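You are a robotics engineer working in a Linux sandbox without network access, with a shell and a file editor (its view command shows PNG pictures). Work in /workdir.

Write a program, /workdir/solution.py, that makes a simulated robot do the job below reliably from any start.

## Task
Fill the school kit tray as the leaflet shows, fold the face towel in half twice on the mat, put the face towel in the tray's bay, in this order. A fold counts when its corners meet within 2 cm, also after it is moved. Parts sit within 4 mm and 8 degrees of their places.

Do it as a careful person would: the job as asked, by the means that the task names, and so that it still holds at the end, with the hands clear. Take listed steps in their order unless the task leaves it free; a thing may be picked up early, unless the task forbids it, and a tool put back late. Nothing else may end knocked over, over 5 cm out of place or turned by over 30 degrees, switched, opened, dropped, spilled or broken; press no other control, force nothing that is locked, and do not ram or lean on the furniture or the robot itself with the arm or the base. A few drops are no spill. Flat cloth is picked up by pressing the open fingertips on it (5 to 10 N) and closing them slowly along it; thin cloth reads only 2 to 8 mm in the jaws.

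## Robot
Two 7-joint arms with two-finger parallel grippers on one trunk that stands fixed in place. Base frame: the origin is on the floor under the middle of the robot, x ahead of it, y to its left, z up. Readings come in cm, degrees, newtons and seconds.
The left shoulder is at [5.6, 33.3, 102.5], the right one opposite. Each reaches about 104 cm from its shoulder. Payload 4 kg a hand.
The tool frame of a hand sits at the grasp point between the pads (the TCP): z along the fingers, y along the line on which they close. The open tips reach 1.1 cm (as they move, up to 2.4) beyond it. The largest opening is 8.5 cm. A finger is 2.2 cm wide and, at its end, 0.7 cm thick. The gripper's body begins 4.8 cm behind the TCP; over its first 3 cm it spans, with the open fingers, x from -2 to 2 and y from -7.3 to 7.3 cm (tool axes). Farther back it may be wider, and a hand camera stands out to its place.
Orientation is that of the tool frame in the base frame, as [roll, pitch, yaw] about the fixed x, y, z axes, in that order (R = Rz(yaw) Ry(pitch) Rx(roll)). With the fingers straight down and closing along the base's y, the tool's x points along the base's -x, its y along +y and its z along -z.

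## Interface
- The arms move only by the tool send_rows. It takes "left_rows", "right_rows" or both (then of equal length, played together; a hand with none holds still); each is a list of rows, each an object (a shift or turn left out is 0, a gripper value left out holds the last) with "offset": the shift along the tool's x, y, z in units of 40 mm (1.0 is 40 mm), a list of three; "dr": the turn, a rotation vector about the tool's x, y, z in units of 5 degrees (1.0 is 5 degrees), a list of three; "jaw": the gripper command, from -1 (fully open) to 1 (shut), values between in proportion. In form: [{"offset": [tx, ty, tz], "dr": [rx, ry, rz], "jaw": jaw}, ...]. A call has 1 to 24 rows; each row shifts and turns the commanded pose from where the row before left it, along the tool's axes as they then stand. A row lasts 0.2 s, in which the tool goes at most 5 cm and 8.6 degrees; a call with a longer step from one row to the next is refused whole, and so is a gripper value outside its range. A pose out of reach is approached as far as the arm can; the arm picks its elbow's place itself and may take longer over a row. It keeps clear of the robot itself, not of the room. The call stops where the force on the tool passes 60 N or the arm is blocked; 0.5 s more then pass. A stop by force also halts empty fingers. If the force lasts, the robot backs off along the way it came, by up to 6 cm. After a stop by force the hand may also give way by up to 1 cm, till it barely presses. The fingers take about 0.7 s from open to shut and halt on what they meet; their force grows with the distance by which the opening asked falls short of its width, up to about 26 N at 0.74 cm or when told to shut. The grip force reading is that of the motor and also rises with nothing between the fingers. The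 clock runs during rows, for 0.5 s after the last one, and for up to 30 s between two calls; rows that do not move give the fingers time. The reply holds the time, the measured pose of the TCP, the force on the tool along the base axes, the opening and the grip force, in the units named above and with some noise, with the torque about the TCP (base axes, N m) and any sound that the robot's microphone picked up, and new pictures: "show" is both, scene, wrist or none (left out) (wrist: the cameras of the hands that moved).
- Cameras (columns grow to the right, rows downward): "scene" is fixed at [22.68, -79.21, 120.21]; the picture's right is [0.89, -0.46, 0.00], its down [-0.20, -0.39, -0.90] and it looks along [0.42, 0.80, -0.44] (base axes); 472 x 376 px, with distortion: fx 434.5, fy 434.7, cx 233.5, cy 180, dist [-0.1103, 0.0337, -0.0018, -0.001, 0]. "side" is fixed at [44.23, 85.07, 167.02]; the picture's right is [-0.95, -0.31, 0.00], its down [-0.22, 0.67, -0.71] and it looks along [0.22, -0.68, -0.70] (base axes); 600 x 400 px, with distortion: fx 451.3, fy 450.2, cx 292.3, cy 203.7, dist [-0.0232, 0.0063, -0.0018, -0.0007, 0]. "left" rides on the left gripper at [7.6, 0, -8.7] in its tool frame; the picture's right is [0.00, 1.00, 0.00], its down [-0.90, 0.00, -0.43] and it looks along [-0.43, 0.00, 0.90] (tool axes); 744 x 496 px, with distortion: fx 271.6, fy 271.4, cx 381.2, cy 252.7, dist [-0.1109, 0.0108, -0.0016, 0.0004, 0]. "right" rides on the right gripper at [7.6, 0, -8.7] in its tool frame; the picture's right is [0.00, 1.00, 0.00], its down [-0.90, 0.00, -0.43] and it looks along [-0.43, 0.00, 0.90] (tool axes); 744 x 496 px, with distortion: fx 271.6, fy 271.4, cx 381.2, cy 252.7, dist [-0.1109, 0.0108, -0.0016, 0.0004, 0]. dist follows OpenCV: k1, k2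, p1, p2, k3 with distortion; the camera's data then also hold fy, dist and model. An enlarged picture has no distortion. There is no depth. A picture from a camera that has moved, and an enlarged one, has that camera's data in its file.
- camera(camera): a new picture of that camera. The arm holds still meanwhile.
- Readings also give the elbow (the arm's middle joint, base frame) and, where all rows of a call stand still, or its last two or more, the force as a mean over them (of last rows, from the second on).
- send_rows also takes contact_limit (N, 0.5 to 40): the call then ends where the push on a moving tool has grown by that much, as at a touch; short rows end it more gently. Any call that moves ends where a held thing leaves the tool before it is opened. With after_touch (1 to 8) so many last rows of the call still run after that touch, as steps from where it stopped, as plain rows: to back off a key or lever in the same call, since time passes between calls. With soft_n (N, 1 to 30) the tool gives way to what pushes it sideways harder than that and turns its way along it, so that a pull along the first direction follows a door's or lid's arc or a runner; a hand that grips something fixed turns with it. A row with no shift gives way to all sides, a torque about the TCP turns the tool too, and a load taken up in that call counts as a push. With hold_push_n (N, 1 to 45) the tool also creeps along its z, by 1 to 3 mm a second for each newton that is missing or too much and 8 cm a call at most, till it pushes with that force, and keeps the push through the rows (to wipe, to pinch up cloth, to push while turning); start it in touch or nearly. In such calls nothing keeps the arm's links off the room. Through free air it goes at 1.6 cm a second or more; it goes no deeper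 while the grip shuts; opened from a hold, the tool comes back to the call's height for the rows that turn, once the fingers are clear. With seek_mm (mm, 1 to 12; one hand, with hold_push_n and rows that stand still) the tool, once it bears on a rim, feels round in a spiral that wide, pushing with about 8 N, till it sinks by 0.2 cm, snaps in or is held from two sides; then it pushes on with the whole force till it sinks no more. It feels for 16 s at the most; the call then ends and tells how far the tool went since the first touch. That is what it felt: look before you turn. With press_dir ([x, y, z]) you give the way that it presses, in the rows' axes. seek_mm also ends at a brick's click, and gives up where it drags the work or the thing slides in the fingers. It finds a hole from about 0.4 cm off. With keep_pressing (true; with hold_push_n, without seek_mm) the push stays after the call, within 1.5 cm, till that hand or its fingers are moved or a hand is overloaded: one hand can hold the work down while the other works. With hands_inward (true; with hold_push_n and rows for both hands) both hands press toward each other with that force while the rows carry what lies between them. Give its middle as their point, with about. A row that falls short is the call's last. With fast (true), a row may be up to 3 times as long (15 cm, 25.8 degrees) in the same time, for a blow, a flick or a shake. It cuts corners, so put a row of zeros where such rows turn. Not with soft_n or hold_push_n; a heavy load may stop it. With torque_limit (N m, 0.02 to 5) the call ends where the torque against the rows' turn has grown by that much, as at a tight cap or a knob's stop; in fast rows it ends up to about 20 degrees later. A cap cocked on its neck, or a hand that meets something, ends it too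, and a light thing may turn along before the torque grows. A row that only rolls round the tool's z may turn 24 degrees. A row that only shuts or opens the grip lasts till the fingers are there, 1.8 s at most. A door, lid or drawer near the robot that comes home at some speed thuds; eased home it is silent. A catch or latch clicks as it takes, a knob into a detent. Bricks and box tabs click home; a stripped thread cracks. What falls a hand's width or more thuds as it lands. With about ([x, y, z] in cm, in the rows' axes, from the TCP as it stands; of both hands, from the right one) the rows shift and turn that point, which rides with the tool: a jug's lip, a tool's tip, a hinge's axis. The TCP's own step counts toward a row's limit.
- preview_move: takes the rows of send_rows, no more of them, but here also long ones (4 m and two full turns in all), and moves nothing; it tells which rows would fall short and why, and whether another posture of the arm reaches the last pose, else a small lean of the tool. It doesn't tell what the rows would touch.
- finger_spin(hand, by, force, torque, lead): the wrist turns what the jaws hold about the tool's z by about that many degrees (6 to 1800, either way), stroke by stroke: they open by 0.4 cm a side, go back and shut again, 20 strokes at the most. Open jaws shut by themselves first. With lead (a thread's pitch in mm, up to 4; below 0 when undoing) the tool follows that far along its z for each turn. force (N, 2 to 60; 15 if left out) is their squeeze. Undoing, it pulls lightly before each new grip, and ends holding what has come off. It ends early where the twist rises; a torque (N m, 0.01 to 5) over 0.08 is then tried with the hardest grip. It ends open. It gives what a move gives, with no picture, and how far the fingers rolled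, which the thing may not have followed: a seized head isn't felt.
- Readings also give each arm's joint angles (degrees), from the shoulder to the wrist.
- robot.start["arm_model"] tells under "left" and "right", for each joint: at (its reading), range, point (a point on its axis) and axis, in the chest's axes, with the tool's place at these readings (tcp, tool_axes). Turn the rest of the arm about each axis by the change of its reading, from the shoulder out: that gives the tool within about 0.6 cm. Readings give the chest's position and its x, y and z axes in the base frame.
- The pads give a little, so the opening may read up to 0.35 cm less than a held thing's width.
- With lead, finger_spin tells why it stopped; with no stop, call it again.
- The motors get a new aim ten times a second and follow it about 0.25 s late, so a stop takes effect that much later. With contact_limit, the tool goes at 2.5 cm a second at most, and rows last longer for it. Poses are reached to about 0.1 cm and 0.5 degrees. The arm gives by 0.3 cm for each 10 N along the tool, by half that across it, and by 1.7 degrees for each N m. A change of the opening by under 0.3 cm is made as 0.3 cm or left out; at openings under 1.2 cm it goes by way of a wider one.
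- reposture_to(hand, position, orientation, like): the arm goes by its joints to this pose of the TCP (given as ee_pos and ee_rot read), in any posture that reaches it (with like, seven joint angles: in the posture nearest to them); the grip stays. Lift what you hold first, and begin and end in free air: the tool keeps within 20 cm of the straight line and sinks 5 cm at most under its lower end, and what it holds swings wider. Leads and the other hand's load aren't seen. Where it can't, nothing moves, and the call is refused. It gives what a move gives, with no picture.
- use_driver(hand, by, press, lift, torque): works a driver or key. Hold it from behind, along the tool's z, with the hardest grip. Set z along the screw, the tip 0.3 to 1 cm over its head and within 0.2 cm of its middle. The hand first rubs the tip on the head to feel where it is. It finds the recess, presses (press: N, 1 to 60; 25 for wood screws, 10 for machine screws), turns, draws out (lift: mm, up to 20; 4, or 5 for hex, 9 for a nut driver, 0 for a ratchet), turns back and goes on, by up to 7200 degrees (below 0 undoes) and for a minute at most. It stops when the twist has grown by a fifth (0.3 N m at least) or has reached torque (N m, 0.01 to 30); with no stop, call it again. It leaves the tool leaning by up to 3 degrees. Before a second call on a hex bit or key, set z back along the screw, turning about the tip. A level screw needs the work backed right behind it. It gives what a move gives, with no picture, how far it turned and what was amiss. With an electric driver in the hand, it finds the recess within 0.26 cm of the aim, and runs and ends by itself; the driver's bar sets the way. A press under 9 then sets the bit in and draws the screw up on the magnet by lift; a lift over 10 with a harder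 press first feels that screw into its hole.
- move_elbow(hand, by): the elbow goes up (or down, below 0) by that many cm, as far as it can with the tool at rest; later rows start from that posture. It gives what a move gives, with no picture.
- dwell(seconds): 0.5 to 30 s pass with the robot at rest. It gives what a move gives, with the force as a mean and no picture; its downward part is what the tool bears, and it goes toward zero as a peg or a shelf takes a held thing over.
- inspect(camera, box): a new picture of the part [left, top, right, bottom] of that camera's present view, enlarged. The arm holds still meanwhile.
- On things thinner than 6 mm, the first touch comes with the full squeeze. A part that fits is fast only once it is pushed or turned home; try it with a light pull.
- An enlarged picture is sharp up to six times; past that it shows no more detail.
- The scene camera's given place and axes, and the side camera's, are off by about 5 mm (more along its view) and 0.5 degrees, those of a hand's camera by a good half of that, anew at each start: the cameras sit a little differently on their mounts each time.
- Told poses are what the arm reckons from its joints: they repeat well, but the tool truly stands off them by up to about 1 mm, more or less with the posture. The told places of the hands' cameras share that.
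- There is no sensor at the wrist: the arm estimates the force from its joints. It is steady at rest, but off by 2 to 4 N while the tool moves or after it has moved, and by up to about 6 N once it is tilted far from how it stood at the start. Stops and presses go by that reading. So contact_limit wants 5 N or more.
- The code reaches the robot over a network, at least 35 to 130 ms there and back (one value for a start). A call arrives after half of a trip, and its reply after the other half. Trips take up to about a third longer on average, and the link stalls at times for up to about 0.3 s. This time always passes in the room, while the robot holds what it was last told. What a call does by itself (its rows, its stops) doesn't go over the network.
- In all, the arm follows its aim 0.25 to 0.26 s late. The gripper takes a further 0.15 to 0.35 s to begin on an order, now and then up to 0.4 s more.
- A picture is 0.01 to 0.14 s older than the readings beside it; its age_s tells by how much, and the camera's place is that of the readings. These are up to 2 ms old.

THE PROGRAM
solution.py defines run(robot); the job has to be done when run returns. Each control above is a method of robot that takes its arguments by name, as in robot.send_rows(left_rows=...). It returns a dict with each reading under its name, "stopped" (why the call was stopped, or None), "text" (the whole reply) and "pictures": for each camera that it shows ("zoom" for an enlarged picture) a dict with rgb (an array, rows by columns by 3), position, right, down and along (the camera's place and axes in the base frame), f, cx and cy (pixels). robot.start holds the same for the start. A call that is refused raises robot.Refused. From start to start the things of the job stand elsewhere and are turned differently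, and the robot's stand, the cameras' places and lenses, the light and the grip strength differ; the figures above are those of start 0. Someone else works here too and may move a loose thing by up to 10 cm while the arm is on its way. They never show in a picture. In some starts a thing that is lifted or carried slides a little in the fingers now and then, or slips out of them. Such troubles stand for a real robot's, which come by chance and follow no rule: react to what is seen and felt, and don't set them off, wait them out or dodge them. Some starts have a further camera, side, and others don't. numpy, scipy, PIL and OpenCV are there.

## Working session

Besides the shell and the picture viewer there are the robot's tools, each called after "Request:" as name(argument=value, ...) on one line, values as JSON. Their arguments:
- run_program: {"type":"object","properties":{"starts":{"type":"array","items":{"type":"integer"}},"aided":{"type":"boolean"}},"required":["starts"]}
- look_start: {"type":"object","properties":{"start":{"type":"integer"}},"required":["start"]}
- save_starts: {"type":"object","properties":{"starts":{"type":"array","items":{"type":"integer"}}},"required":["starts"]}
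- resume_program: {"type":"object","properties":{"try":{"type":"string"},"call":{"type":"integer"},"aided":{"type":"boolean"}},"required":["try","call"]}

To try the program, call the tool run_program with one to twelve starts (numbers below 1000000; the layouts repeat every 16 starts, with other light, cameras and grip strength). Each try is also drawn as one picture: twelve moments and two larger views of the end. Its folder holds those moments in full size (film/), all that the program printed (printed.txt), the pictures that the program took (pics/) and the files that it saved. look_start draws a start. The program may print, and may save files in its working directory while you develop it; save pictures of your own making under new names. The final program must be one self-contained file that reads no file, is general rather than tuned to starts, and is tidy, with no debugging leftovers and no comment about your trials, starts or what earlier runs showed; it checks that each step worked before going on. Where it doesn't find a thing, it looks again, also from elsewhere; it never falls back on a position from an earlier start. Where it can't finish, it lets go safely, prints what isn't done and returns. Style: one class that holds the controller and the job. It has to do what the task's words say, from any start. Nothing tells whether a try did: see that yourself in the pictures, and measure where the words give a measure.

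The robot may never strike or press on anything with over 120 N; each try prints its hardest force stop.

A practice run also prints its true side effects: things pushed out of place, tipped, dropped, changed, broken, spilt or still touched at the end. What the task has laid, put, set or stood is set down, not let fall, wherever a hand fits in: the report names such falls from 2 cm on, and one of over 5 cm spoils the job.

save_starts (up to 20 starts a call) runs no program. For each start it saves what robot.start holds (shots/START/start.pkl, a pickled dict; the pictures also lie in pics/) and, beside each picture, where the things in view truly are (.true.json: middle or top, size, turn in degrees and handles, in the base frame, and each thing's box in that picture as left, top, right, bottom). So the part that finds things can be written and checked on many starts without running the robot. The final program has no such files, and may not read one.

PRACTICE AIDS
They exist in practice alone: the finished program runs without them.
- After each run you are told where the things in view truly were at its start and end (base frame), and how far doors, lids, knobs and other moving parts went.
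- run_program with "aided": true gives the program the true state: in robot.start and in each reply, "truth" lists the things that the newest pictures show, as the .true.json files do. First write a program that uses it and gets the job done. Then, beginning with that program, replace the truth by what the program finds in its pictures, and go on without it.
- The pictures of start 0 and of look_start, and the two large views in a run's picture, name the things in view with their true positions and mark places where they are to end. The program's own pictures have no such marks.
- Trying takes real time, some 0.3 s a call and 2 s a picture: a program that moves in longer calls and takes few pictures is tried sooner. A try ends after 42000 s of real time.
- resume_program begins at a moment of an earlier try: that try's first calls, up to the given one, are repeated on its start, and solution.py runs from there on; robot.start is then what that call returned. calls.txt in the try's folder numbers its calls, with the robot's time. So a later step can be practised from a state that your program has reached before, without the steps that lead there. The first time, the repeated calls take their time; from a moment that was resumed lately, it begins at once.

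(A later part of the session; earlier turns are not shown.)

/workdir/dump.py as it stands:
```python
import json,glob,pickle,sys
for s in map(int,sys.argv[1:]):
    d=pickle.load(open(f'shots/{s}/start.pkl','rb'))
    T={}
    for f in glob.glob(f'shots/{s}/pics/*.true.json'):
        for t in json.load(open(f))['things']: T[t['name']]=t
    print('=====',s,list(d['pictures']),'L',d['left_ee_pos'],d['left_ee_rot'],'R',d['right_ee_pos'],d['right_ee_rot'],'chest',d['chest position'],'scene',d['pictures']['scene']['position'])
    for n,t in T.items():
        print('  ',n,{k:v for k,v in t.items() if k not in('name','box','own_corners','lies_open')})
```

View /workdir/v/all_scene.png

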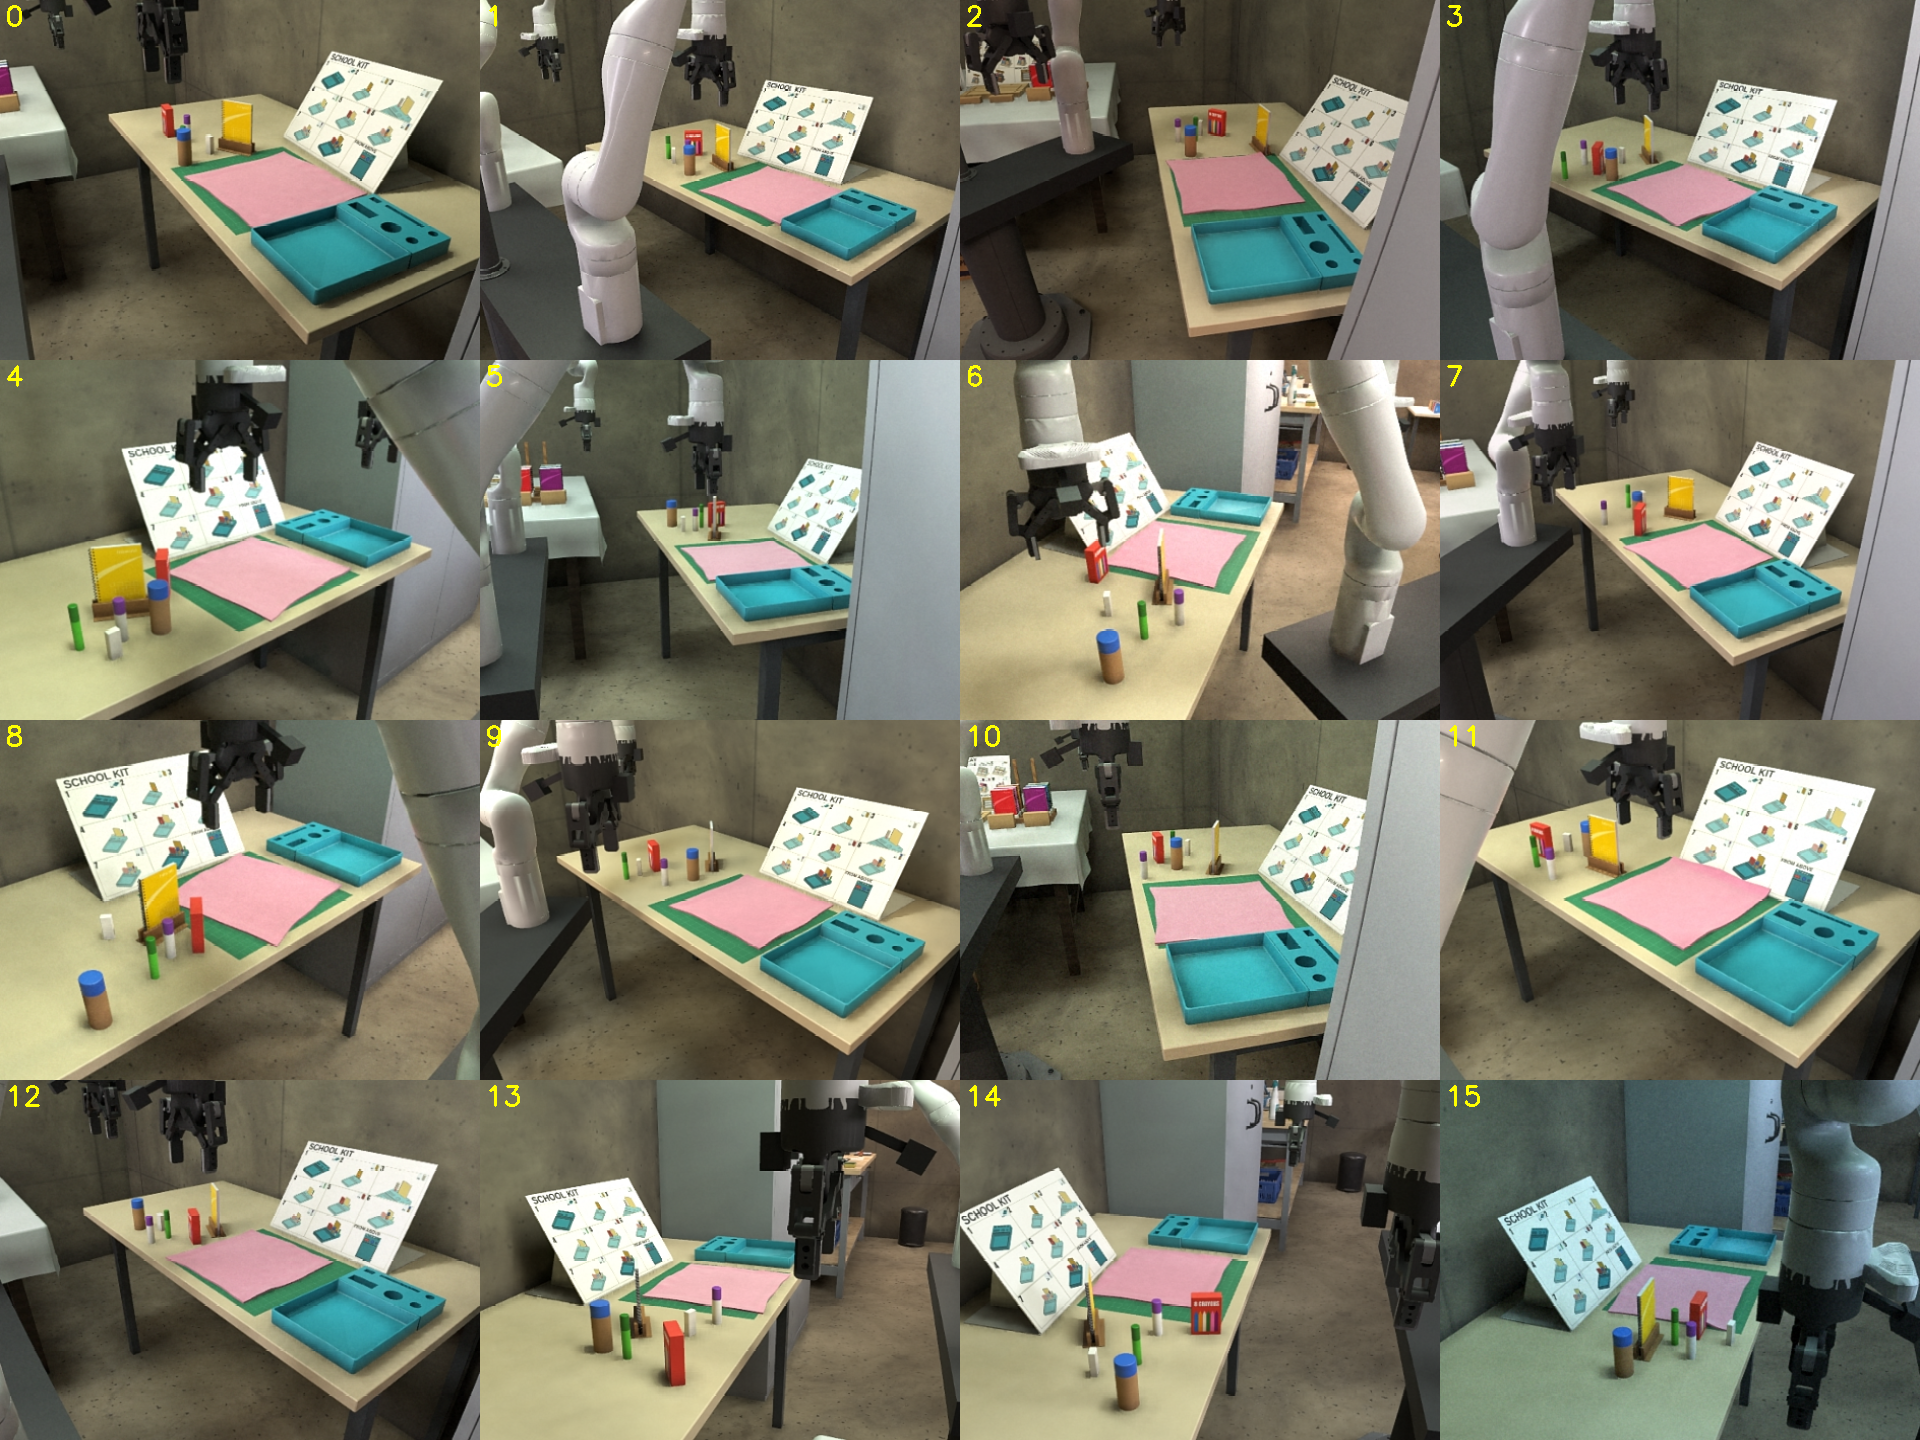

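```bash
cd /workdir; python3 dump.py 9 10 11 12 13 14 15 | tr -d "'" | sed 's/, /,/g; s/,tilt.*//; s/size: \[[0-9.,]*\],//' | grep -v -e riser -e pack
```

```text
===== 9 [scene,right,left,side] L [20.76,78.14,99.83] [180.0,0.0,-180.0] R [37.19,5.69,102.65] [-180.0,0.0,180.0] chest [0.0,0.01,102.47] scene [ 57.32 -48.09 122.08]
   crayon box {centre: [29.1,71.6,77.7],yaw: -64.0
   yellow squared notebook {centre: [47.2,74.9,80.6],yaw: -84.0
   eraser {centre: [25.5,65.9,75.8],yaw: -77.0
   pencil tube {centre: [42.6,63.5,78.0],yaw: 87.0
   glue stick {centre: [34.9,58.6,77.2],yaw: -74.0
   highlighter {centre: [22.2,62.5,77.5],yaw: -50.0
   face towel {centre: [60.6,45.9,73.3],corners: [[58.6,66.9,73.6],[38.5,44.1,73.3],[61.5,24.6,73.4],[81.6,47.3,73.3]],top_z: 73.6}
   mat {top: [57.4,43.9,73.0],yaw: -45.0}
   trays bay {top: [75.4,17.4,73.4],yaw: -45.0}
   notebook stand {centre: [47.2,74.9,74.6],yaw: -84.0
===== 10 [scene,right,left,side] L [40.29,65.6,101.49] [-180.0,0.0,-180.0] R [48.02,-25.49,102.7] [179.9,0.2,179.8] chest [-0.01,0.02,102.48] scene [ 47.29 -91.38 117.42]
   crayon box {centre: [61.7,32.2,77.7],yaw: -85.0
   yellow squared notebook {centre: [77.4,20.4,80.6],yaw: -113.0
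   eraser {centre: [71.9,36.0,75.8],yaw: -119.0
   pencil tube {centre: [66.2,23.7,78.0],yaw: -22.0
   glue stick {centre: [55.7,17.4,77.2],yaw: -90.0
   highlighter {centre: [67.0,36.2,77.5],yaw: -79.0
   face towel {centre: [70.7,-7.5,73.3],corners: [[56.2,9.3,73.3],[54.0,-20.9,73.4],[84.3,-23.6,73.3],[86.4,6.5,73.6]],top_z: 73.6}
   mat {top: [71.6,-4.5,73.0],yaw: -90.0}
   trays bay {top: [65.6,-36.0,73.4],yaw: -90.0}
   kit tray {centre: [70.6,-36.0,74.7],yaw: -90.0
===== 11 [scene,right,left,side] L [45.49,29.67,104.46] [179.9,0.0,-180.0] R [52.92,-12.28,100.58] [179.9,0.0,-179.9] chest [-0.01,0.0,102.5] scene [  9.28 -62.87 125.74]
   crayon box {centre: [64.8,43.5,77.7],yaw: -84.0
   yellow squared notebook {centre: [70.9,23.9,80.6],yaw: -81.0
   eraser {centre: [71.4,41.3,75.8],yaw: -68.0
   pencil tube {centre: [74.0,34.9,78.0],yaw: -160.0
   glue stick {centre: [58.8,29.3,77.2],yaw: -101.0
   highlighter {centre: [59.7,38.6,77.5],yaw: -55.0
   face towel {centre: [73.8,0.2,73.4],corners: [[87.5,16.1,74.1],[57.4,15.0,73.3],[59.1,-15.1,73.4],[88.8,-14.1,75.0]],top_z: 75.1}
   mat {top: [71.6,0.5,73.0],yaw: -90.0}
   trays bay {top: [65.6,-31.0,73.4],yaw: -90.0}
   kit tray {centre: [70.6,-31.0,74.7],yaw: -90.0
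   notebook stand {centre: [70.9,23.9,74.6],yaw: -81.0
===== 12 [scene,right,left,side] L [42.42,17.78,108.32] [-180.0,0.0,180.0] R [43.41,-15.36,106.97] [-180.0,0.1,180.0] chest [-0.01,0.0,102.48] scene [ 11.33 -66.78 119.93]
   crayon box {centre: [66.8,23.2,77.7],yaw: 68.0
   yellow squared notebook {centre: [75.9,25.9,80.6],yaw: -115.0
   eraser {centre: [63.4,36.8,75.8],yaw: -85.0
   pencil tube {centre: [58.8,42.2,78.0],yaw: -66.0
   glue stick {centre: [56.4,29.7,77.2],yaw: -64.0
   highlighter {centre: [62.0,30.0,77.5],yaw: -89.0
   face towel {centre: [70.7,3.0,73.3],corners: [[84.5,18.9,73.6],[54.2,17.8,73.3],[55.9,-12.4,73.4],[86.3,-11.2,73.3]],top_z: 73.6}
   mat {top: [71.6,0.5,73.0],yaw: -90.0}
   trays bay {top: [65.6,-31.0,73.4],yaw: -90.0}
===== 13 [scene,right,left,side] L [35.04,70.04,102.83] [-179.8,0.1,179.9] R [51.59,-16.86,97.84] [-180.0,-0.1,180.0] chest [0.0,0.01,102.49] scene [ 28.36 114.2  114.96]
   crayon box {centre: [59.8,51.5,77.7],yaw: 126.0
   yellow squared notebook {centre: [75.4,35.7,80.6],yaw: -59.0
   eraser {centre: [64.2,35.3,75.8],yaw: -108.0
   pencil tube {centre: [76.8,47.1,78.0],yaw: -54.0
   glue stick {centre: [61.4,27.9,77.2],yaw: -107.0
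   highlighter {centre: [70.8,48.4,77.5],yaw: -125.0
   face towel {centre: [69.4,4.6,73.3],corners: [[83.9,19.9,73.6],[53.5,20.1,73.3],[54.0,-10.1,73.4],[84.3,-10.3,73.3]],top_z: 73.6}
   mat {top: [71.6,5.5,73.0],yaw: -90.0}
   trays bay {top: [65.6,-26.0,73.4],yaw: -90.0}
   kit tray {centre: [70.6,-26.0,74.7],yaw: -90.0
===== 14 [scene,right,left,side] L [27.89,59.61,105.4] [-180.0,0.0,180.0] R [44.43,-11.96,104.31] [-180.0,0.0,179.9] chest [-0.01,-0.01,102.48] scene [ 37.37 105.33 129.93]
   crayon box {centre: [57.0,25.9,77.7],yaw: -162.0
   yellow squared notebook {centre: [79.3,32.8,80.6],yaw: -64.0
   eraser {centre: [73.0,45.2,75.8],yaw: -72.0
   pencil tube {centre: [63.9,51.0,78.0],yaw: -29.0
   glue stick {centre: [66.5,29.3,77.2],yaw: -67.0
   highlighter {centre: [66.7,40.0,77.5],yaw: -84.0
   face towel {centre: [74.3,2.7,73.3],corners: [[88.4,18.4,73.6],[58.0,17.8,73.3],[59.2,-12.4,73.4],[89.6,-11.8,73.3]],top_z: 73.6}
   mat {top: [71.6,5.5,73.0],yaw: -90.0}
   trays bay {top: [65.6,-26.0,73.4],yaw: -90.0}
===== 15 [scene,right,left,side] L [39.42,66.43,99.21] [-180.0,0.0,-179.9] R [49.06,-23.39,102.81] [-180.0,0.0,-180.0] chest [0.01,0.0,102.49] scene [ 39.67 105.42 130.79]
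   crayon box {centre: [63.8,20.9,77.7],yaw: -89.0
   yellow squared notebook {centre: [72.1,29.7,80.6],yaw: -86.0
   eraser {centre: [56.1,22.9,75.8],yaw: -94.0
   pencil tube {centre: [72.7,39.7,78.0],yaw: -176.0
   glue stick {centre: [62.4,30.4,77.2],yaw: -57.0
   highlighter {centre: [67.0,26.9,77.5],yaw: -105.0
   face towel {centre: [73.0,3.7,73.3],corners: [[86.3,19.6,73.6],[56.8,18.5,73.3],[58.3,-11.5,73.4],[88.6,-10.5,73.3]],top_z: 74.0}
   mat {top: [71.6,0.5,73.0],yaw: -90.0}
   trays bay {top: [65.6,-31.0,73.4],yaw: -90.0}
   kit tray {centre: [70.6,-31.0,74.7],yaw: -90.0
```

View /workdir/v/all_right.png

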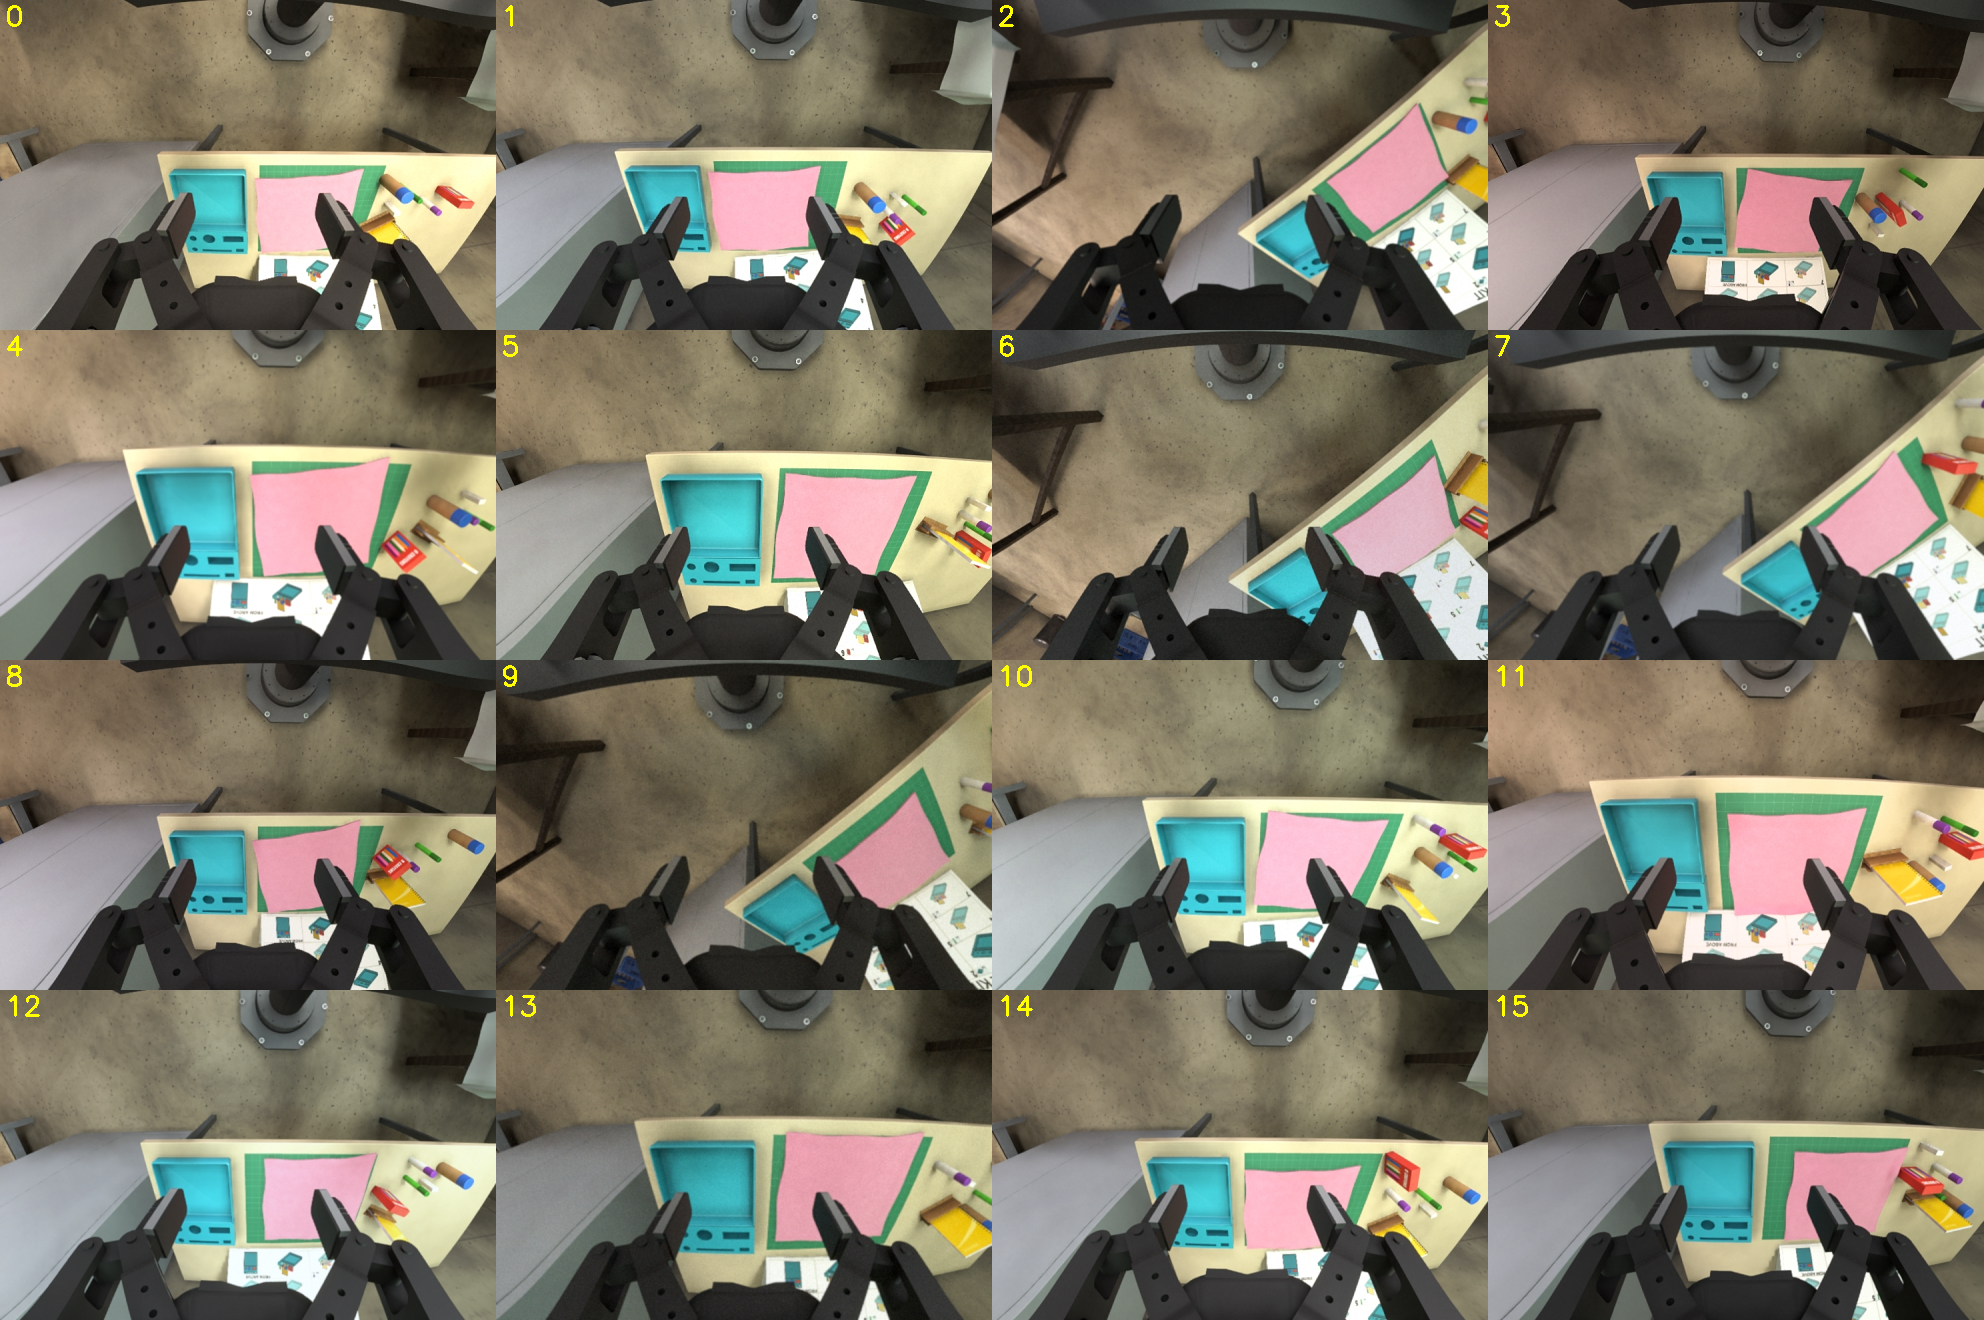

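```bash
cd /workdir; cat > base.py <<'E'
import numpy as np, cv2, pickle
from scipy.spatial.transform import Rotation as Rot

def down(yaw, lean=0.0):
    """yaw: heading of the camera's view in degrees; lean: fingers tilted forward"""
    R0 = np.array([[-1., 0, 0], [0, 1, 0], [0, 0, -1]])
    return Rot.from_euler('z', yaw, degrees=True).as_matrix() @ Rot.from_euler('y', -lean, degrees=True).as_matrix() @ R0

class B:
    def __init__(s, robot):
        s.r = robot; s.last = robot.start; s.n = 0
    def pose(s, h):
        return np.array(s.last[h + '_ee_pos'], float), Rot.from_euler('xyz', s.last[h + '_ee_rot'], degrees=True).as_matrix()
    def rows(s, p0, R0, p1, R1, step=4.5, dstep=8.0, n=None):
        rv = Rot.from_matrix(R0.T @ R1).as_rotvec()
        if n is None:
            n = int(max(1, np.ceil(np.linalg.norm(p1 - p0) / step), np.ceil(np.degrees(np.linalg.norm(rv)) / dstep)))
        out = []; R = R0
        for i in range(n):
            out.append({'offset': (R.T @ (p1 - p0) / n / 4).tolist(), 'dr': (np.degrees(rv) / n / 5).tolist()})
            R = R @ Rot.from_rotvec(rv / n).as_matrix()
        return out
    def move(s, h, p, R=None, jaw=None, step=4.5, dstep=8.0, **kw):
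        p0, R0 = s.pose(h)
        if R is None: R = R0
        rows = s.rows(p0, R0, np.array(p, float), R, step, dstep)
        if jaw is not None: rows[0]['jaw'] = jaw
        while rows:
            s.last = s.r.send_rows(**{h + '_rows': rows[:24]}, **kw); rows = rows[24:]
            if s.last['stopped']: print('STOP', s.last['stopped']); break
        p1, R1 = s.pose(h)
        print(h, 'to', np.round(p, 2), 'err', np.round(p1 - p, 2), np.round(np.degrees(Rot.from_matrix(R1 @ R.T).as_rotvec()), 2), 'F', s.last[h + '_contact_force'], 'w', s.last[h+'_grip_width'], 't', s.last['time'])
        return s.last
    def jaw(s, h, j):
        s.last = s.r.send_rows(**{h + '_rows': [{'jaw': j}]}); return s.last
    def save(s, name, obj):
        pickle.dump(obj, open(name + '.pkl', 'wb'))
    def pic(s, cam, name=None):
        r = s.r.camera(camera=cam)
        if name: s.save(name, r)
        return r['pictures'][cam]
    def zoom(s, cam, box, name=None):
        r = s.r.inspect(camera=cam, box=box)
        if name: s.save(name, r)
        return r['pictures']['zoom']
E
cat base.py > solution.py; cat >> solution.py <<'E'

def run(robot):
    b = B(robot)
    print([m for m in dir(robot) if not m.startswith('_')])
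    print(robot.start.get('truth'))
    b.zoom('scene', [270, 40, 450, 200])
    r = b.move('right', [72, -2, 112], down(0, 65))
    print(r['text'])
    b.pic('right', 'leaf')
    b.zoom('right', [250, 40, 510, 300], 'leafz')
    r = b.move('right', [72, -2, 112], down(0, 40))
    b.pic('right', 'leaf2')
    r = b.move('right', [78, -31, 92], down(0, 0))
    b.pic('right', 'tray1')
    r = b.move('right', [85, -31, 92], down(0, -10))
    b.pic('right', 'tray2')
    b.zoom('right', [280, 140, 480, 300], 'tray2z')
    print(b.last['text'])
    print(robot.preview_move(right_rows=[{'offset': [-5, 0, 0]}])['text'])
E
```

```text
(no output)
```

Request:
run_program(starts=[0], aided=true)

```text
start 0: the program ran to its end; ended at 10 s after 12 calls; force stops 0; side effects: none; picture: runs/002_start0/film.png
truly, at the start (base frame, cm): crayon box middle [63.2, 43.5, 77.7], turned 84.0 degrees; yellow squared notebook middle [75.3, 21.7, 80.6], turned -58.0 degrees; eraser middle [67.9, 23.2, 75.8], turned -79.0 degrees; pencil tube middle [59.0, 19.3, 78.0], turned -161.0 degrees; glue stick middle [66.3, 35.3, 77.2], turned -83.0 degrees; highlighter middle [61.1, 25.2, 77.5], turned -78.0 degrees; face towel middle [72.7, -2.7, 73.3], its own corners [[55.6, 11.4, 73.3], [58.6, -18.7, 73.4], [88.8, -16.3, 73.3], [85.9, 13.8, 73.6]], 100% lying open; mat top [71.6, 0.5, 73.0], turned -90.0 degrees; tray's bay top [65.6, -31.0, 73.4], turned -90.0 degrees; tall riser middle [18.0, 85.5, 79.0], turned 0.0 degrees; purple notebook pack middle [17.5, 93.5, 83.9], turned 0.0 degrees; blue notebook pack middle [17.5, 99.5, 83.9], turned 0.0 degrees
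truly, at the end (base frame, cm): crayon box middle [63.2, 43.5, 77.7], turned 84.0 degrees; yellow squared notebook middle [75.3, 21.7, 80.6], turned -58.0 degrees; eraser middle [67.9, 23.2, 75.8], turned -79.0 degrees; pencil tube middle [59.0, 19.3, 78.0], turned -161.0 degrees; glue stick middle [66.3, 35.3, 77.2], turned -83.0 degrees; highlighter middle [61.1, 25.2, 77.5], turned -78.0 degrees; face towel middle [72.7, -2.7, 73.3], its own corners [[55.6, 11.4, 73.3], [58.6, -18.7, 73.4], [88.8, -16.3, 73.3], [85.9, 13.8, 73.6]], 100% lying open; mat top [71.6, 0.5, 73.0], turned -90.0 degrees; tray's bay top [65.6, -31.0, 73.4], turned -90.0 degrees; kit tray middle [70.6, -31.0, 74.7], turned -90.0 degrees; tall riser middle [18.0, 85.5, 79.0], turned 0.0 degrees; purple notebook pack middle [17.5, 93.5, 83.9], turned 0.0 degrees; blue notebook pack middle [17.5, 99.5, 83.9], turned 0.0 degrees; leaflet middle [101.0, 3.3, 86.3], turned -94.0 degrees
.0]}, {'name': 'purple notebook pack', 'centre': [17.5, 93.5, 83.9], 'size': [10.0, 3.0, 14.7], 'yaw': 0.0, 'tilt': 0, 'foot_top_z': [76.6, 91.3]}, {'name': 'blue notebook pack', 'centre': [17.5, 99.5, 83.9], 'size': [10.0, 3.0, 14.7], 'yaw': 0.0, 'tilt': 0, 'foot_top_z': [76.6, 91.3]}]
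right to [ 72  -2 112] err [-0.04 -0.03  0.06] [ 0.   0.1 -0.1] F [-1.4, 0.8, -0.7] w 8.52 t 2.5
time: 2.5
left_ee_pos: [37.8, 68.07, 100.92]
left_ee_rot: [179.9, 0.0, -179.9]
left_contact_force: [0.0, 0.1, 0.2]
left_torque: [-0.03, 0.01, 0.0]
left_grip_width: 8.52
left_grip_force: 0.1
left_joint angles: [-49.3, 24.2, -2.2, 82.4, 1.0, 73.3, -133.0]
left_elbow: [16.81, 46.41, 140.89]
right_ee_pos: [71.96, -2.03, 112.06]
right_ee_rot: [180.0, 64.9, 179.9]
right_contact_force: [-1.4, 0.8, -0.7]
right_torque: [-0.49, -0.47, -0.25]
right_grip_width: 8.52
right_grip_force: 0.0
right_joint angles: [35.5, 29.9, -5.8, 86.3, 85.2, 37.7, 79.1]
right_elbow: [23.31, -21.3, 139.0]
right joints allow a turn about the tool's z of: [360.0, -90.0]
chest position: [-0.02, -0.0, 102.47]
chest axes: [[1.0, 0.0, 0.0001], [0.0, 1.0, 0.0], [-0.0001, 0.0, 1.0]]
right to [ 72  -2 112] err [-0.03  0.09 -0.02] [ 0.  -0.1  0.1] F [0.4, 1.2, -0.6] w 8.52 t 4.2
right to [ 78 -31  92] err [-0.36  1.63  1.12] [-0.1 -2.8  0.1] F [0.2, 1.3, 0.5] w 8.52 t 8.6
right to [ 85 -31  92] err [-7.36  1.63  1.11] [ -0.09 -12.8    0.11] F [0.2, 1.2, 0.5] w 8.52 t 10.1
time: 10.1
left_ee_pos: [37.82, 68.06, 100.9]
left_ee_rot: [-180.0, -0.1, -179.9]
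left_contact_force: [0.0, 0.2, 0.6]
left_torque: [-0.06, 0.03, 0.04]
left_grip_width: 8.52
left_grip_force: 0.0
left_joint angles: [-49.3, 24.3, -2.2, 82.4, 1.0, 73.4, -133.0]
left_elbow: [16.8, 46.4, 140.9]
right_ee_pos: [77.64, -29.37, 93.11]
right_ee_rot: [-179.9, 2.8, -179.9]
right_contact_force: [0.2, 1.2, 0.5]
right_torque: [-0.18, -0.12, -0.07]
right_grip_width: 8.52
right_grip_force: 0.0
right_joint angles: [2.2, 73.1, -57.4, 3.1, 57.0, 102.5, 175.3]
right_elbow: [46.1, -32.29, 115.21]
right hand out of reach, approached as far as the arm can: row 1 (row 1: joint 4, 7 at its end (1 is at the shoulder); short by 3.8 cm and 6.0 degrees)
right joints allow a turn about the tool's z of: [350.0, 0.0]
chest position: [-0.01, -0.0, 102.47]
chest axes: [[1.0, 0.0, 0.0], [0.0, 1.0, 0.0], [0.0, 0.0, 1.0]]
right hand would fall short: row 1 (row 1: joint 4, 7 at its end (1 is at the shoulder); short by 19.9 cm and 0.0 degrees; no clear posture reaches the last pose from here)
```

```bash
cd /workdir; ls -R runs/002_start0; cat runs/002_start0/calls.txt; head -c 1500 runs/002_start0/printed.txt
```

```text
runs/002_start0:
calls.txt
film
film.png
leaf.pkl
leaf2.pkl
leafz.pkl
pics
printed.txt
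solution.py
tray1.pkl
tray2.pkl
tray2z.pkl

runs/002_start0/film:
00_0s.png
01_0s.png
02_0s.png
03_9s.png
04_9s.png
05_9s.png
06_9s.png
07_9s.png
08_9s.png
09_10s.png
10_10s.png
11_10s.png

runs/002_start0/pics:
000_left.json
000_left.png
000_right.json
000_right.png
000_scene.json
000_scene.png
000_side.json
000_side.png
001_zoom.json
001_zoom.png
003_right.json
003_right.png
004_zoom.json
004_zoom.png
006_right.json
006_right.png
009_right.json
009_right.png
011_right.json
011_right.png
012_zoom.json
012_zoom.png
1 0.1 s inspect
2 2.5 s send_rows
3 2.6 s camera
4 2.6 s inspect
5 4.2 s send_rows
6 4.2 s camera
7 8.6 s send_rows
8 8.7 s camera
9 10.1 s send_rows
10 10.1 s camera
11 10.2 s inspect
12 10.3 s preview_move
['Refused', 'start']
[{'name': 'crayon box', 'centre': [63.2, 43.5, 77.7], 'size': [6.1, 2.3, 9.5], 'yaw': 84.0, 'tilt': 0, 'foot_top_z': [73.0, 82.5]}, {'name': 'yellow squared notebook', 'centre': [75.3, 21.7, 80.6], 'size': [9.4, 14.6, 0.7], 'yaw': -58.0, 'tilt': 90, 'foot_top_z': [73.3, 87.9]}, {'name': 'eraser', 'centre': [67.9, 23.2, 75.8], 'size': [2.2, 1.3, 5.6], 'yaw': -79.0, 'tilt': 0, 'foot_top_z': [73.0, 78.6]}, {'name': 'pencil tube', 'centre': [59.0, 19.3, 78.0], 'size': [3.6, 3.6, 10.0], 'yaw': -161.0, 'tilt': 0, 'foot_top_z': [73.0, 83.0]}, {'name': 'glue stick', 'centre': [66.3, 35.3, 77.2], 'size': [2.0, 2.0, 8.5], 'yaw': -83.0, 'tilt': 0, 'foot_top_z': [73.0, 81.5]}, {'name': 'highlighter', 'centre': [61.1, 25.2, 77.5], 'size': [1.6, 1.6, 9.0], 'yaw': -78.0, 'tilt': 0, 'foot_top_z': [73.0, 82.0]}, {'name': 'face towel', 'centre': [72.7, -2.7, 73.3], 'corners': [[85.9, 13.8, 73.6], [55.6, 11.4, 73.3], [58.6, -18.7, 73.4], [88.8, -16.3, 73.3]], 'top_z': 73.6, 'own_corners': [[55.6, 11.4, 73.3], [58.6, -18.7, 73.4], [88.8, -16.3, 73.3], [85.9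, 13.8, 73.6]], 'lies_open': 1.0}, {'name': 'mat', 'top': [71.6, 0.5, 73.0], 'size': [36.0, 34.0], 'yaw': -90.0}, {'name': "tray's bay", 'top': [65.6, -31.0, 73.4], 'size': [19.2, 19.2], 'yaw': -90.0}, {'name': 'tall riser', 'centre': [18.0, 85.5, 79.0], 'size': [10.1, 3.0, 6.0], 'yaw': 0.0, 'tilt': 0, 'foot_top_z': [76.0, 82.0]}, {'name': 'purple notebook pack', 'centre': [17.5, 93.5, 83.9], 'size': [10.0, 3.0, 14.7], 'ya
```

View /workdir/runs/002_start0/film.png

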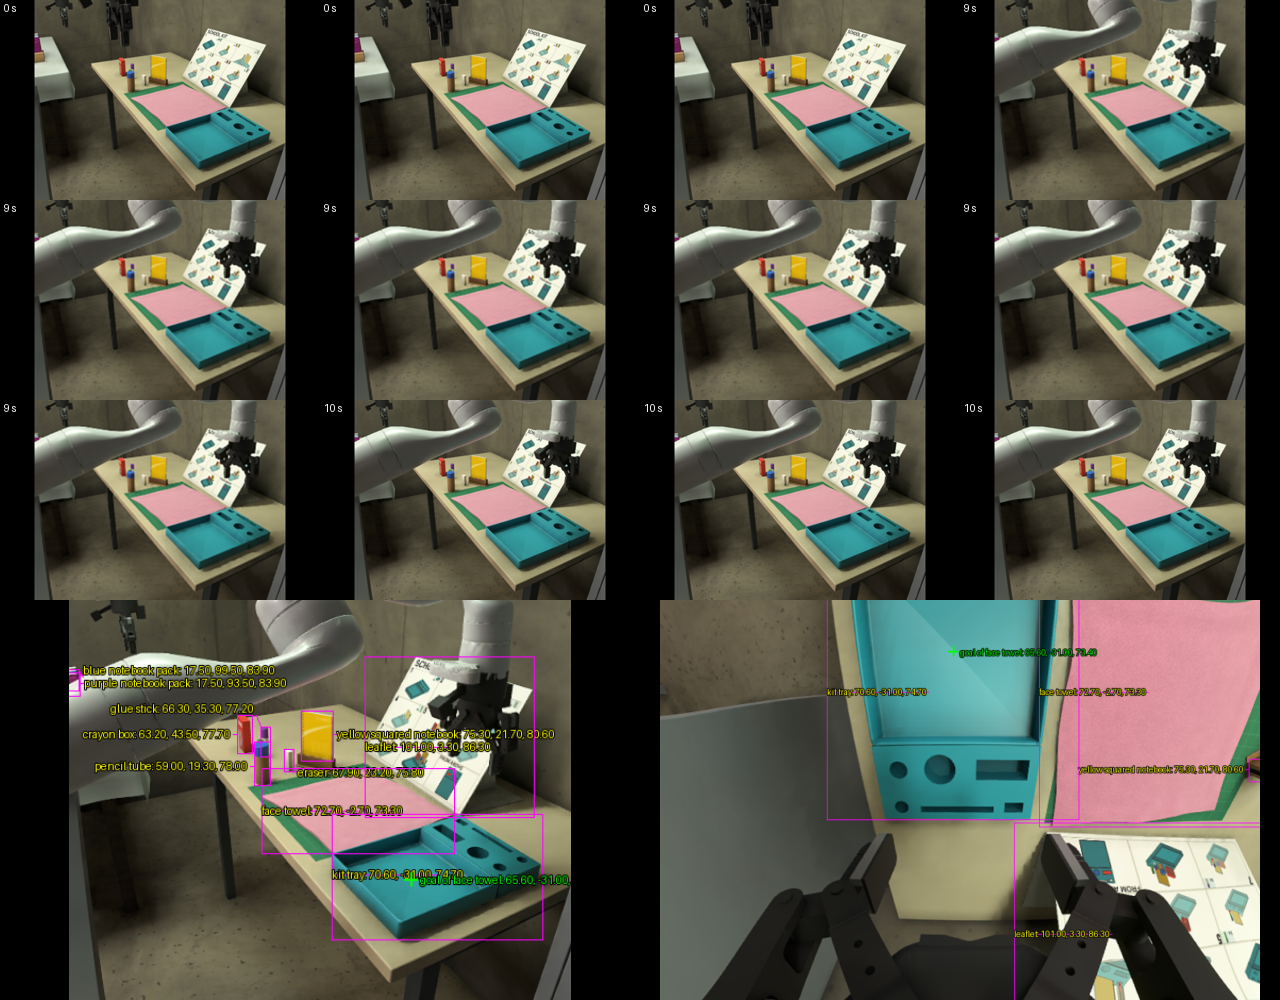

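View /workdir/runs/002_start0/pics/001_zoom.png

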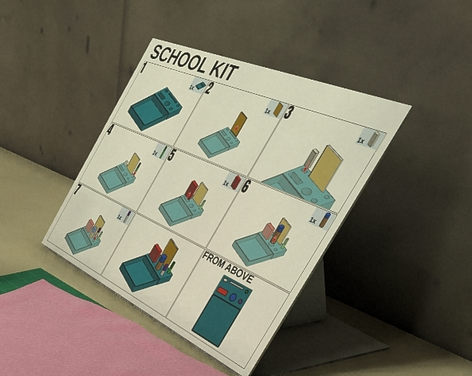

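View /workdir/runs/002_start0/pics/003_right.png

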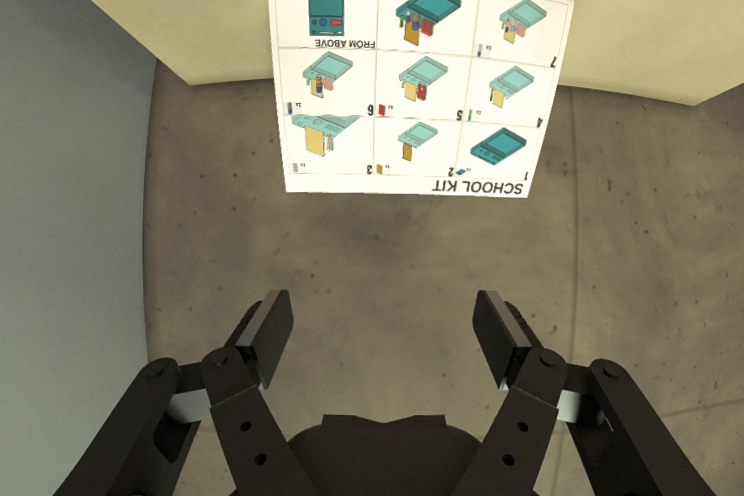

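View /workdir/runs/002_start0/pics/004_zoom.png

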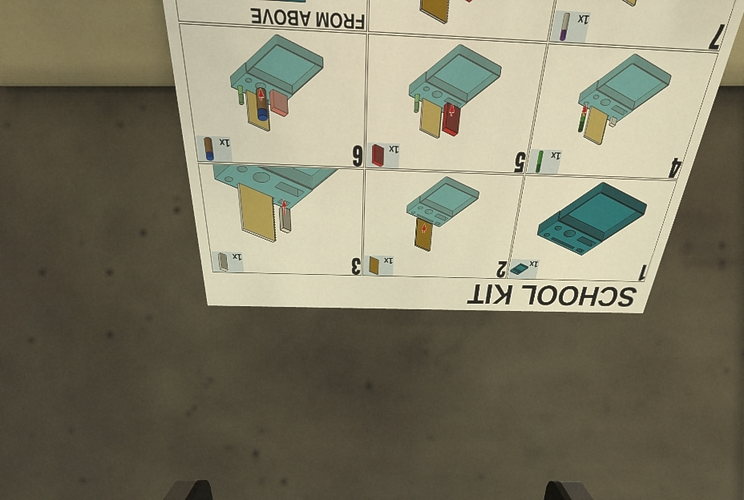

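View /workdir/runs/002_start0/pics/012_zoom.png

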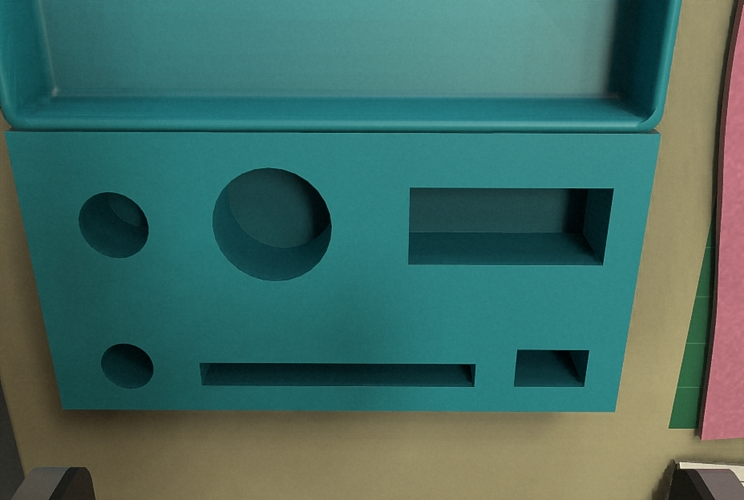

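```bash
cd /workdir; cat base.py > solution.py; cat >> solution.py <<'E'

def run(robot):
    b = B(robot)
    r = b.move('right', [72, 2, 108], down(0, 30))
    p = b.pic('right', 'leaf')
    def px(P):
        d = np.array(P) - p['position']
        return p['cx'] + p['f'] * d @ p['right'] / (d @ p['along']), p['cy'] + p['f'] * d @ p['down'] / (d @ p['along'])
    c = np.array([101, 3.3, 86.3])
    for i in (-1, 0, 1):
        for j in (-1, 0, 1):
            P = c + np.array([0, 1, 0]) * 13.3 * j + np.array([0.62, 0, 0.78]) * (9.3 * i - 1.5)
            u, v = px(P)
            b.zoom('right', [int(u - 66), int(v - 44), int(u + 66), int(v + 44)])
    b.move('left', [60, 32, 100], down(0, 0))
    p = b.pic('left', 'parts')
    for P in ([63.2, 43.5, 77.7], [75.3, 21.7, 80.6], [67.9, 23.2, 75.8], [59.0, 19.3, 78.0], [66.3, 35.3, 77.2], [61.1, 25.2, 77.5]):
        u, v = px(P)
        b.zoom('left', [int(u - 75), int(v - 50), int(u + 75), int(v + 50)])
    b.zoom('side', [200, 50, 500, 250])
    b.pic('scene')
    b.move('right', [55, -25, 95], down(0, 0))
    b.move('left', [55, 15, 105], down(-90, 50))
    b.pic('left')
    b.pic('scene')
E
```

```text
(no output)
```

Request:
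run_program(starts=[0], aided=true)

```text
start 0: the program ran to its end; ended at 14 s after 25 calls; force stops 0; side effects: none; picture: runs/003_start0/film.png
truly, at the start (base frame, cm): crayon box middle [63.2, 43.5, 77.7], turned 84.0 degrees; yellow squared notebook middle [75.3, 21.7, 80.6], turned -58.0 degrees; eraser middle [67.9, 23.2, 75.8], turned -79.0 degrees; pencil tube middle [59.0, 19.3, 78.0], turned -161.0 degrees; glue stick middle [66.3, 35.3, 77.2], turned -83.0 degrees; highlighter middle [61.1, 25.2, 77.5], turned -78.0 degrees; face towel middle [72.7, -2.7, 73.3], its own corners [[55.6, 11.4, 73.3], [58.6, -18.7, 73.4], [88.8, -16.3, 73.3], [85.9, 13.8, 73.6]], 100% lying open; mat top [71.6, 0.5, 73.0], turned -90.0 degrees; tray's bay top [65.6, -31.0, 73.4], turned -90.0 degrees; tall riser middle [18.0, 85.5, 79.0], turned 0.0 degrees; purple notebook pack middle [17.5, 93.5, 83.9], turned 0.0 degrees; blue notebook pack middle [17.5, 99.5, 83.9], turned 0.0 degrees
truly, at the end (base frame, cm): crayon box middle [63.2, 43.5, 77.7], turned 84.0 degrees; yellow squared notebook middle [75.3, 21.7, 80.6], turned -58.0 degrees; eraser middle [67.9, 23.2, 75.8], turned -79.0 degrees; pencil tube middle [59.0, 19.3, 78.0], turned -161.0 degrees; glue stick middle [66.3, 35.3, 77.2], turned -83.0 degrees; highlighter middle [61.1, 25.2, 77.5], turned -78.0 degrees; face towel middle [72.7, -2.7, 73.3], its own corners [[55.6, 11.4, 73.3], [58.6, -18.7, 73.4], [88.8, -16.3, 73.3], [85.9, 13.8, 73.6]], 100% lying open; mat top [71.6, 0.5, 73.0], turned -90.0 degrees; tray's bay top [65.6, -31.0, 73.4], turned -90.0 degrees; kit tray middle [70.6, -31.0, 74.7], turned -90.0 degrees; notebook stand middle [75.3, 21.7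, 74.6], turned -58.0 degrees
right to [ 72   2 108] err [ 0.02 -0.11  0.05] [-0.26 -0.   -0.05] F [-1.1, 0.8, -1.6] w 8.52 t 3.9
left to [ 60  32 100] err [ 0.01 -0.04 -0.01] [0.2 0.2 0.1] F [0.1, 0.0, 0.3] w 8.52 t 7.3
right to [ 55 -25  95] err [ 0.04 -0.06 -0.1 ] [ 0.2 -0.  -0. ] F [0.1, 0.6, 0.5] w 8.52 t 10.3
left to [ 55  15 105] err [-0.02  0.04  0.07] [-0.   -0.13 -0.25] F [-0.3, 0.8, -2.1] w 8.52 t 13.6
```

```bash
cd /workdir; ls runs/003_start0/pics/*.png; cat > mont.py <<'E'
import sys,cv2,numpy as np
# mont.py out ncols width [rot] files...
out=sys.argv[1];nc=int(sys.argv[2]);w=int(sys.argv[3]);fs=sys.argv[4:]
rot=False
if fs[0]=='rot': rot=True; fs=fs[1:]
ims=[]
for f in fs:
    im=cv2.imread(f)
    if rot: im=im[::-1,::-1].copy()
    im=cv2.resize(im,(w,int(round(w*im.shape[0]/im.shape[1]))),interpolation=cv2.INTER_AREA)
    cv2.putText(im,'/'.join(f.split('/')[1::2])[:-4],(3,14),0,0.45,(0,255,255),1)
    ims.append(im)
h=max(i.shape[0] for i in ims)
ims=[np.pad(i,((0,h-i.shape[0]),(0,0),(0,0))) for i in ims]
while len(ims)%nc: ims.append(np.zeros_like(ims[0]))
cv2.imwrite(out,np.vstack([np.hstack(ims[i:i+nc]) for i in range(0,len(ims),nc)]))
E
python3 mont.py v/m.png 3 660 rot $(for i in 011 010 009 008 007 006 005 004 003; do echo runs/003_start0/pics/${i}_zoom.png; done)
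python3 mont.py v/m2.png 3 600 rot runs/003_start0/pics/01[4-9]_zoom.png
```

```text
runs/003_start0/pics/000_left.png
runs/003_start0/pics/000_right.png
runs/003_start0/pics/000_scene.png
runs/003_start0/pics/000_side.png
runs/003_start0/pics/002_right.png
runs/003_start0/pics/003_zoom.png
runs/003_start0/pics/004_zoom.png
runs/003_start0/pics/005_zoom.png
runs/003_start0/pics/006_zoom.png
runs/003_start0/pics/007_zoom.png
runs/003_start0/pics/008_zoom.png
runs/003_start0/pics/009_zoom.png
runs/003_start0/pics/010_zoom.png
runs/003_start0/pics/011_zoom.png
runs/003_start0/pics/014_left.png
runs/003_start0/pics/015_zoom.png
runs/003_start0/pics/016_zoom.png
runs/003_start0/pics/017_zoom.png
runs/003_start0/pics/018_zoom.png
runs/003_start0/pics/019_zoom.png
runs/003_start0/pics/020_zoom.png
runs/003_start0/pics/021_zoom.png
runs/003_start0/pics/022_scene.png
runs/003_start0/pics/026_left.png
runs/003_start0/pics/027_scene.png
```

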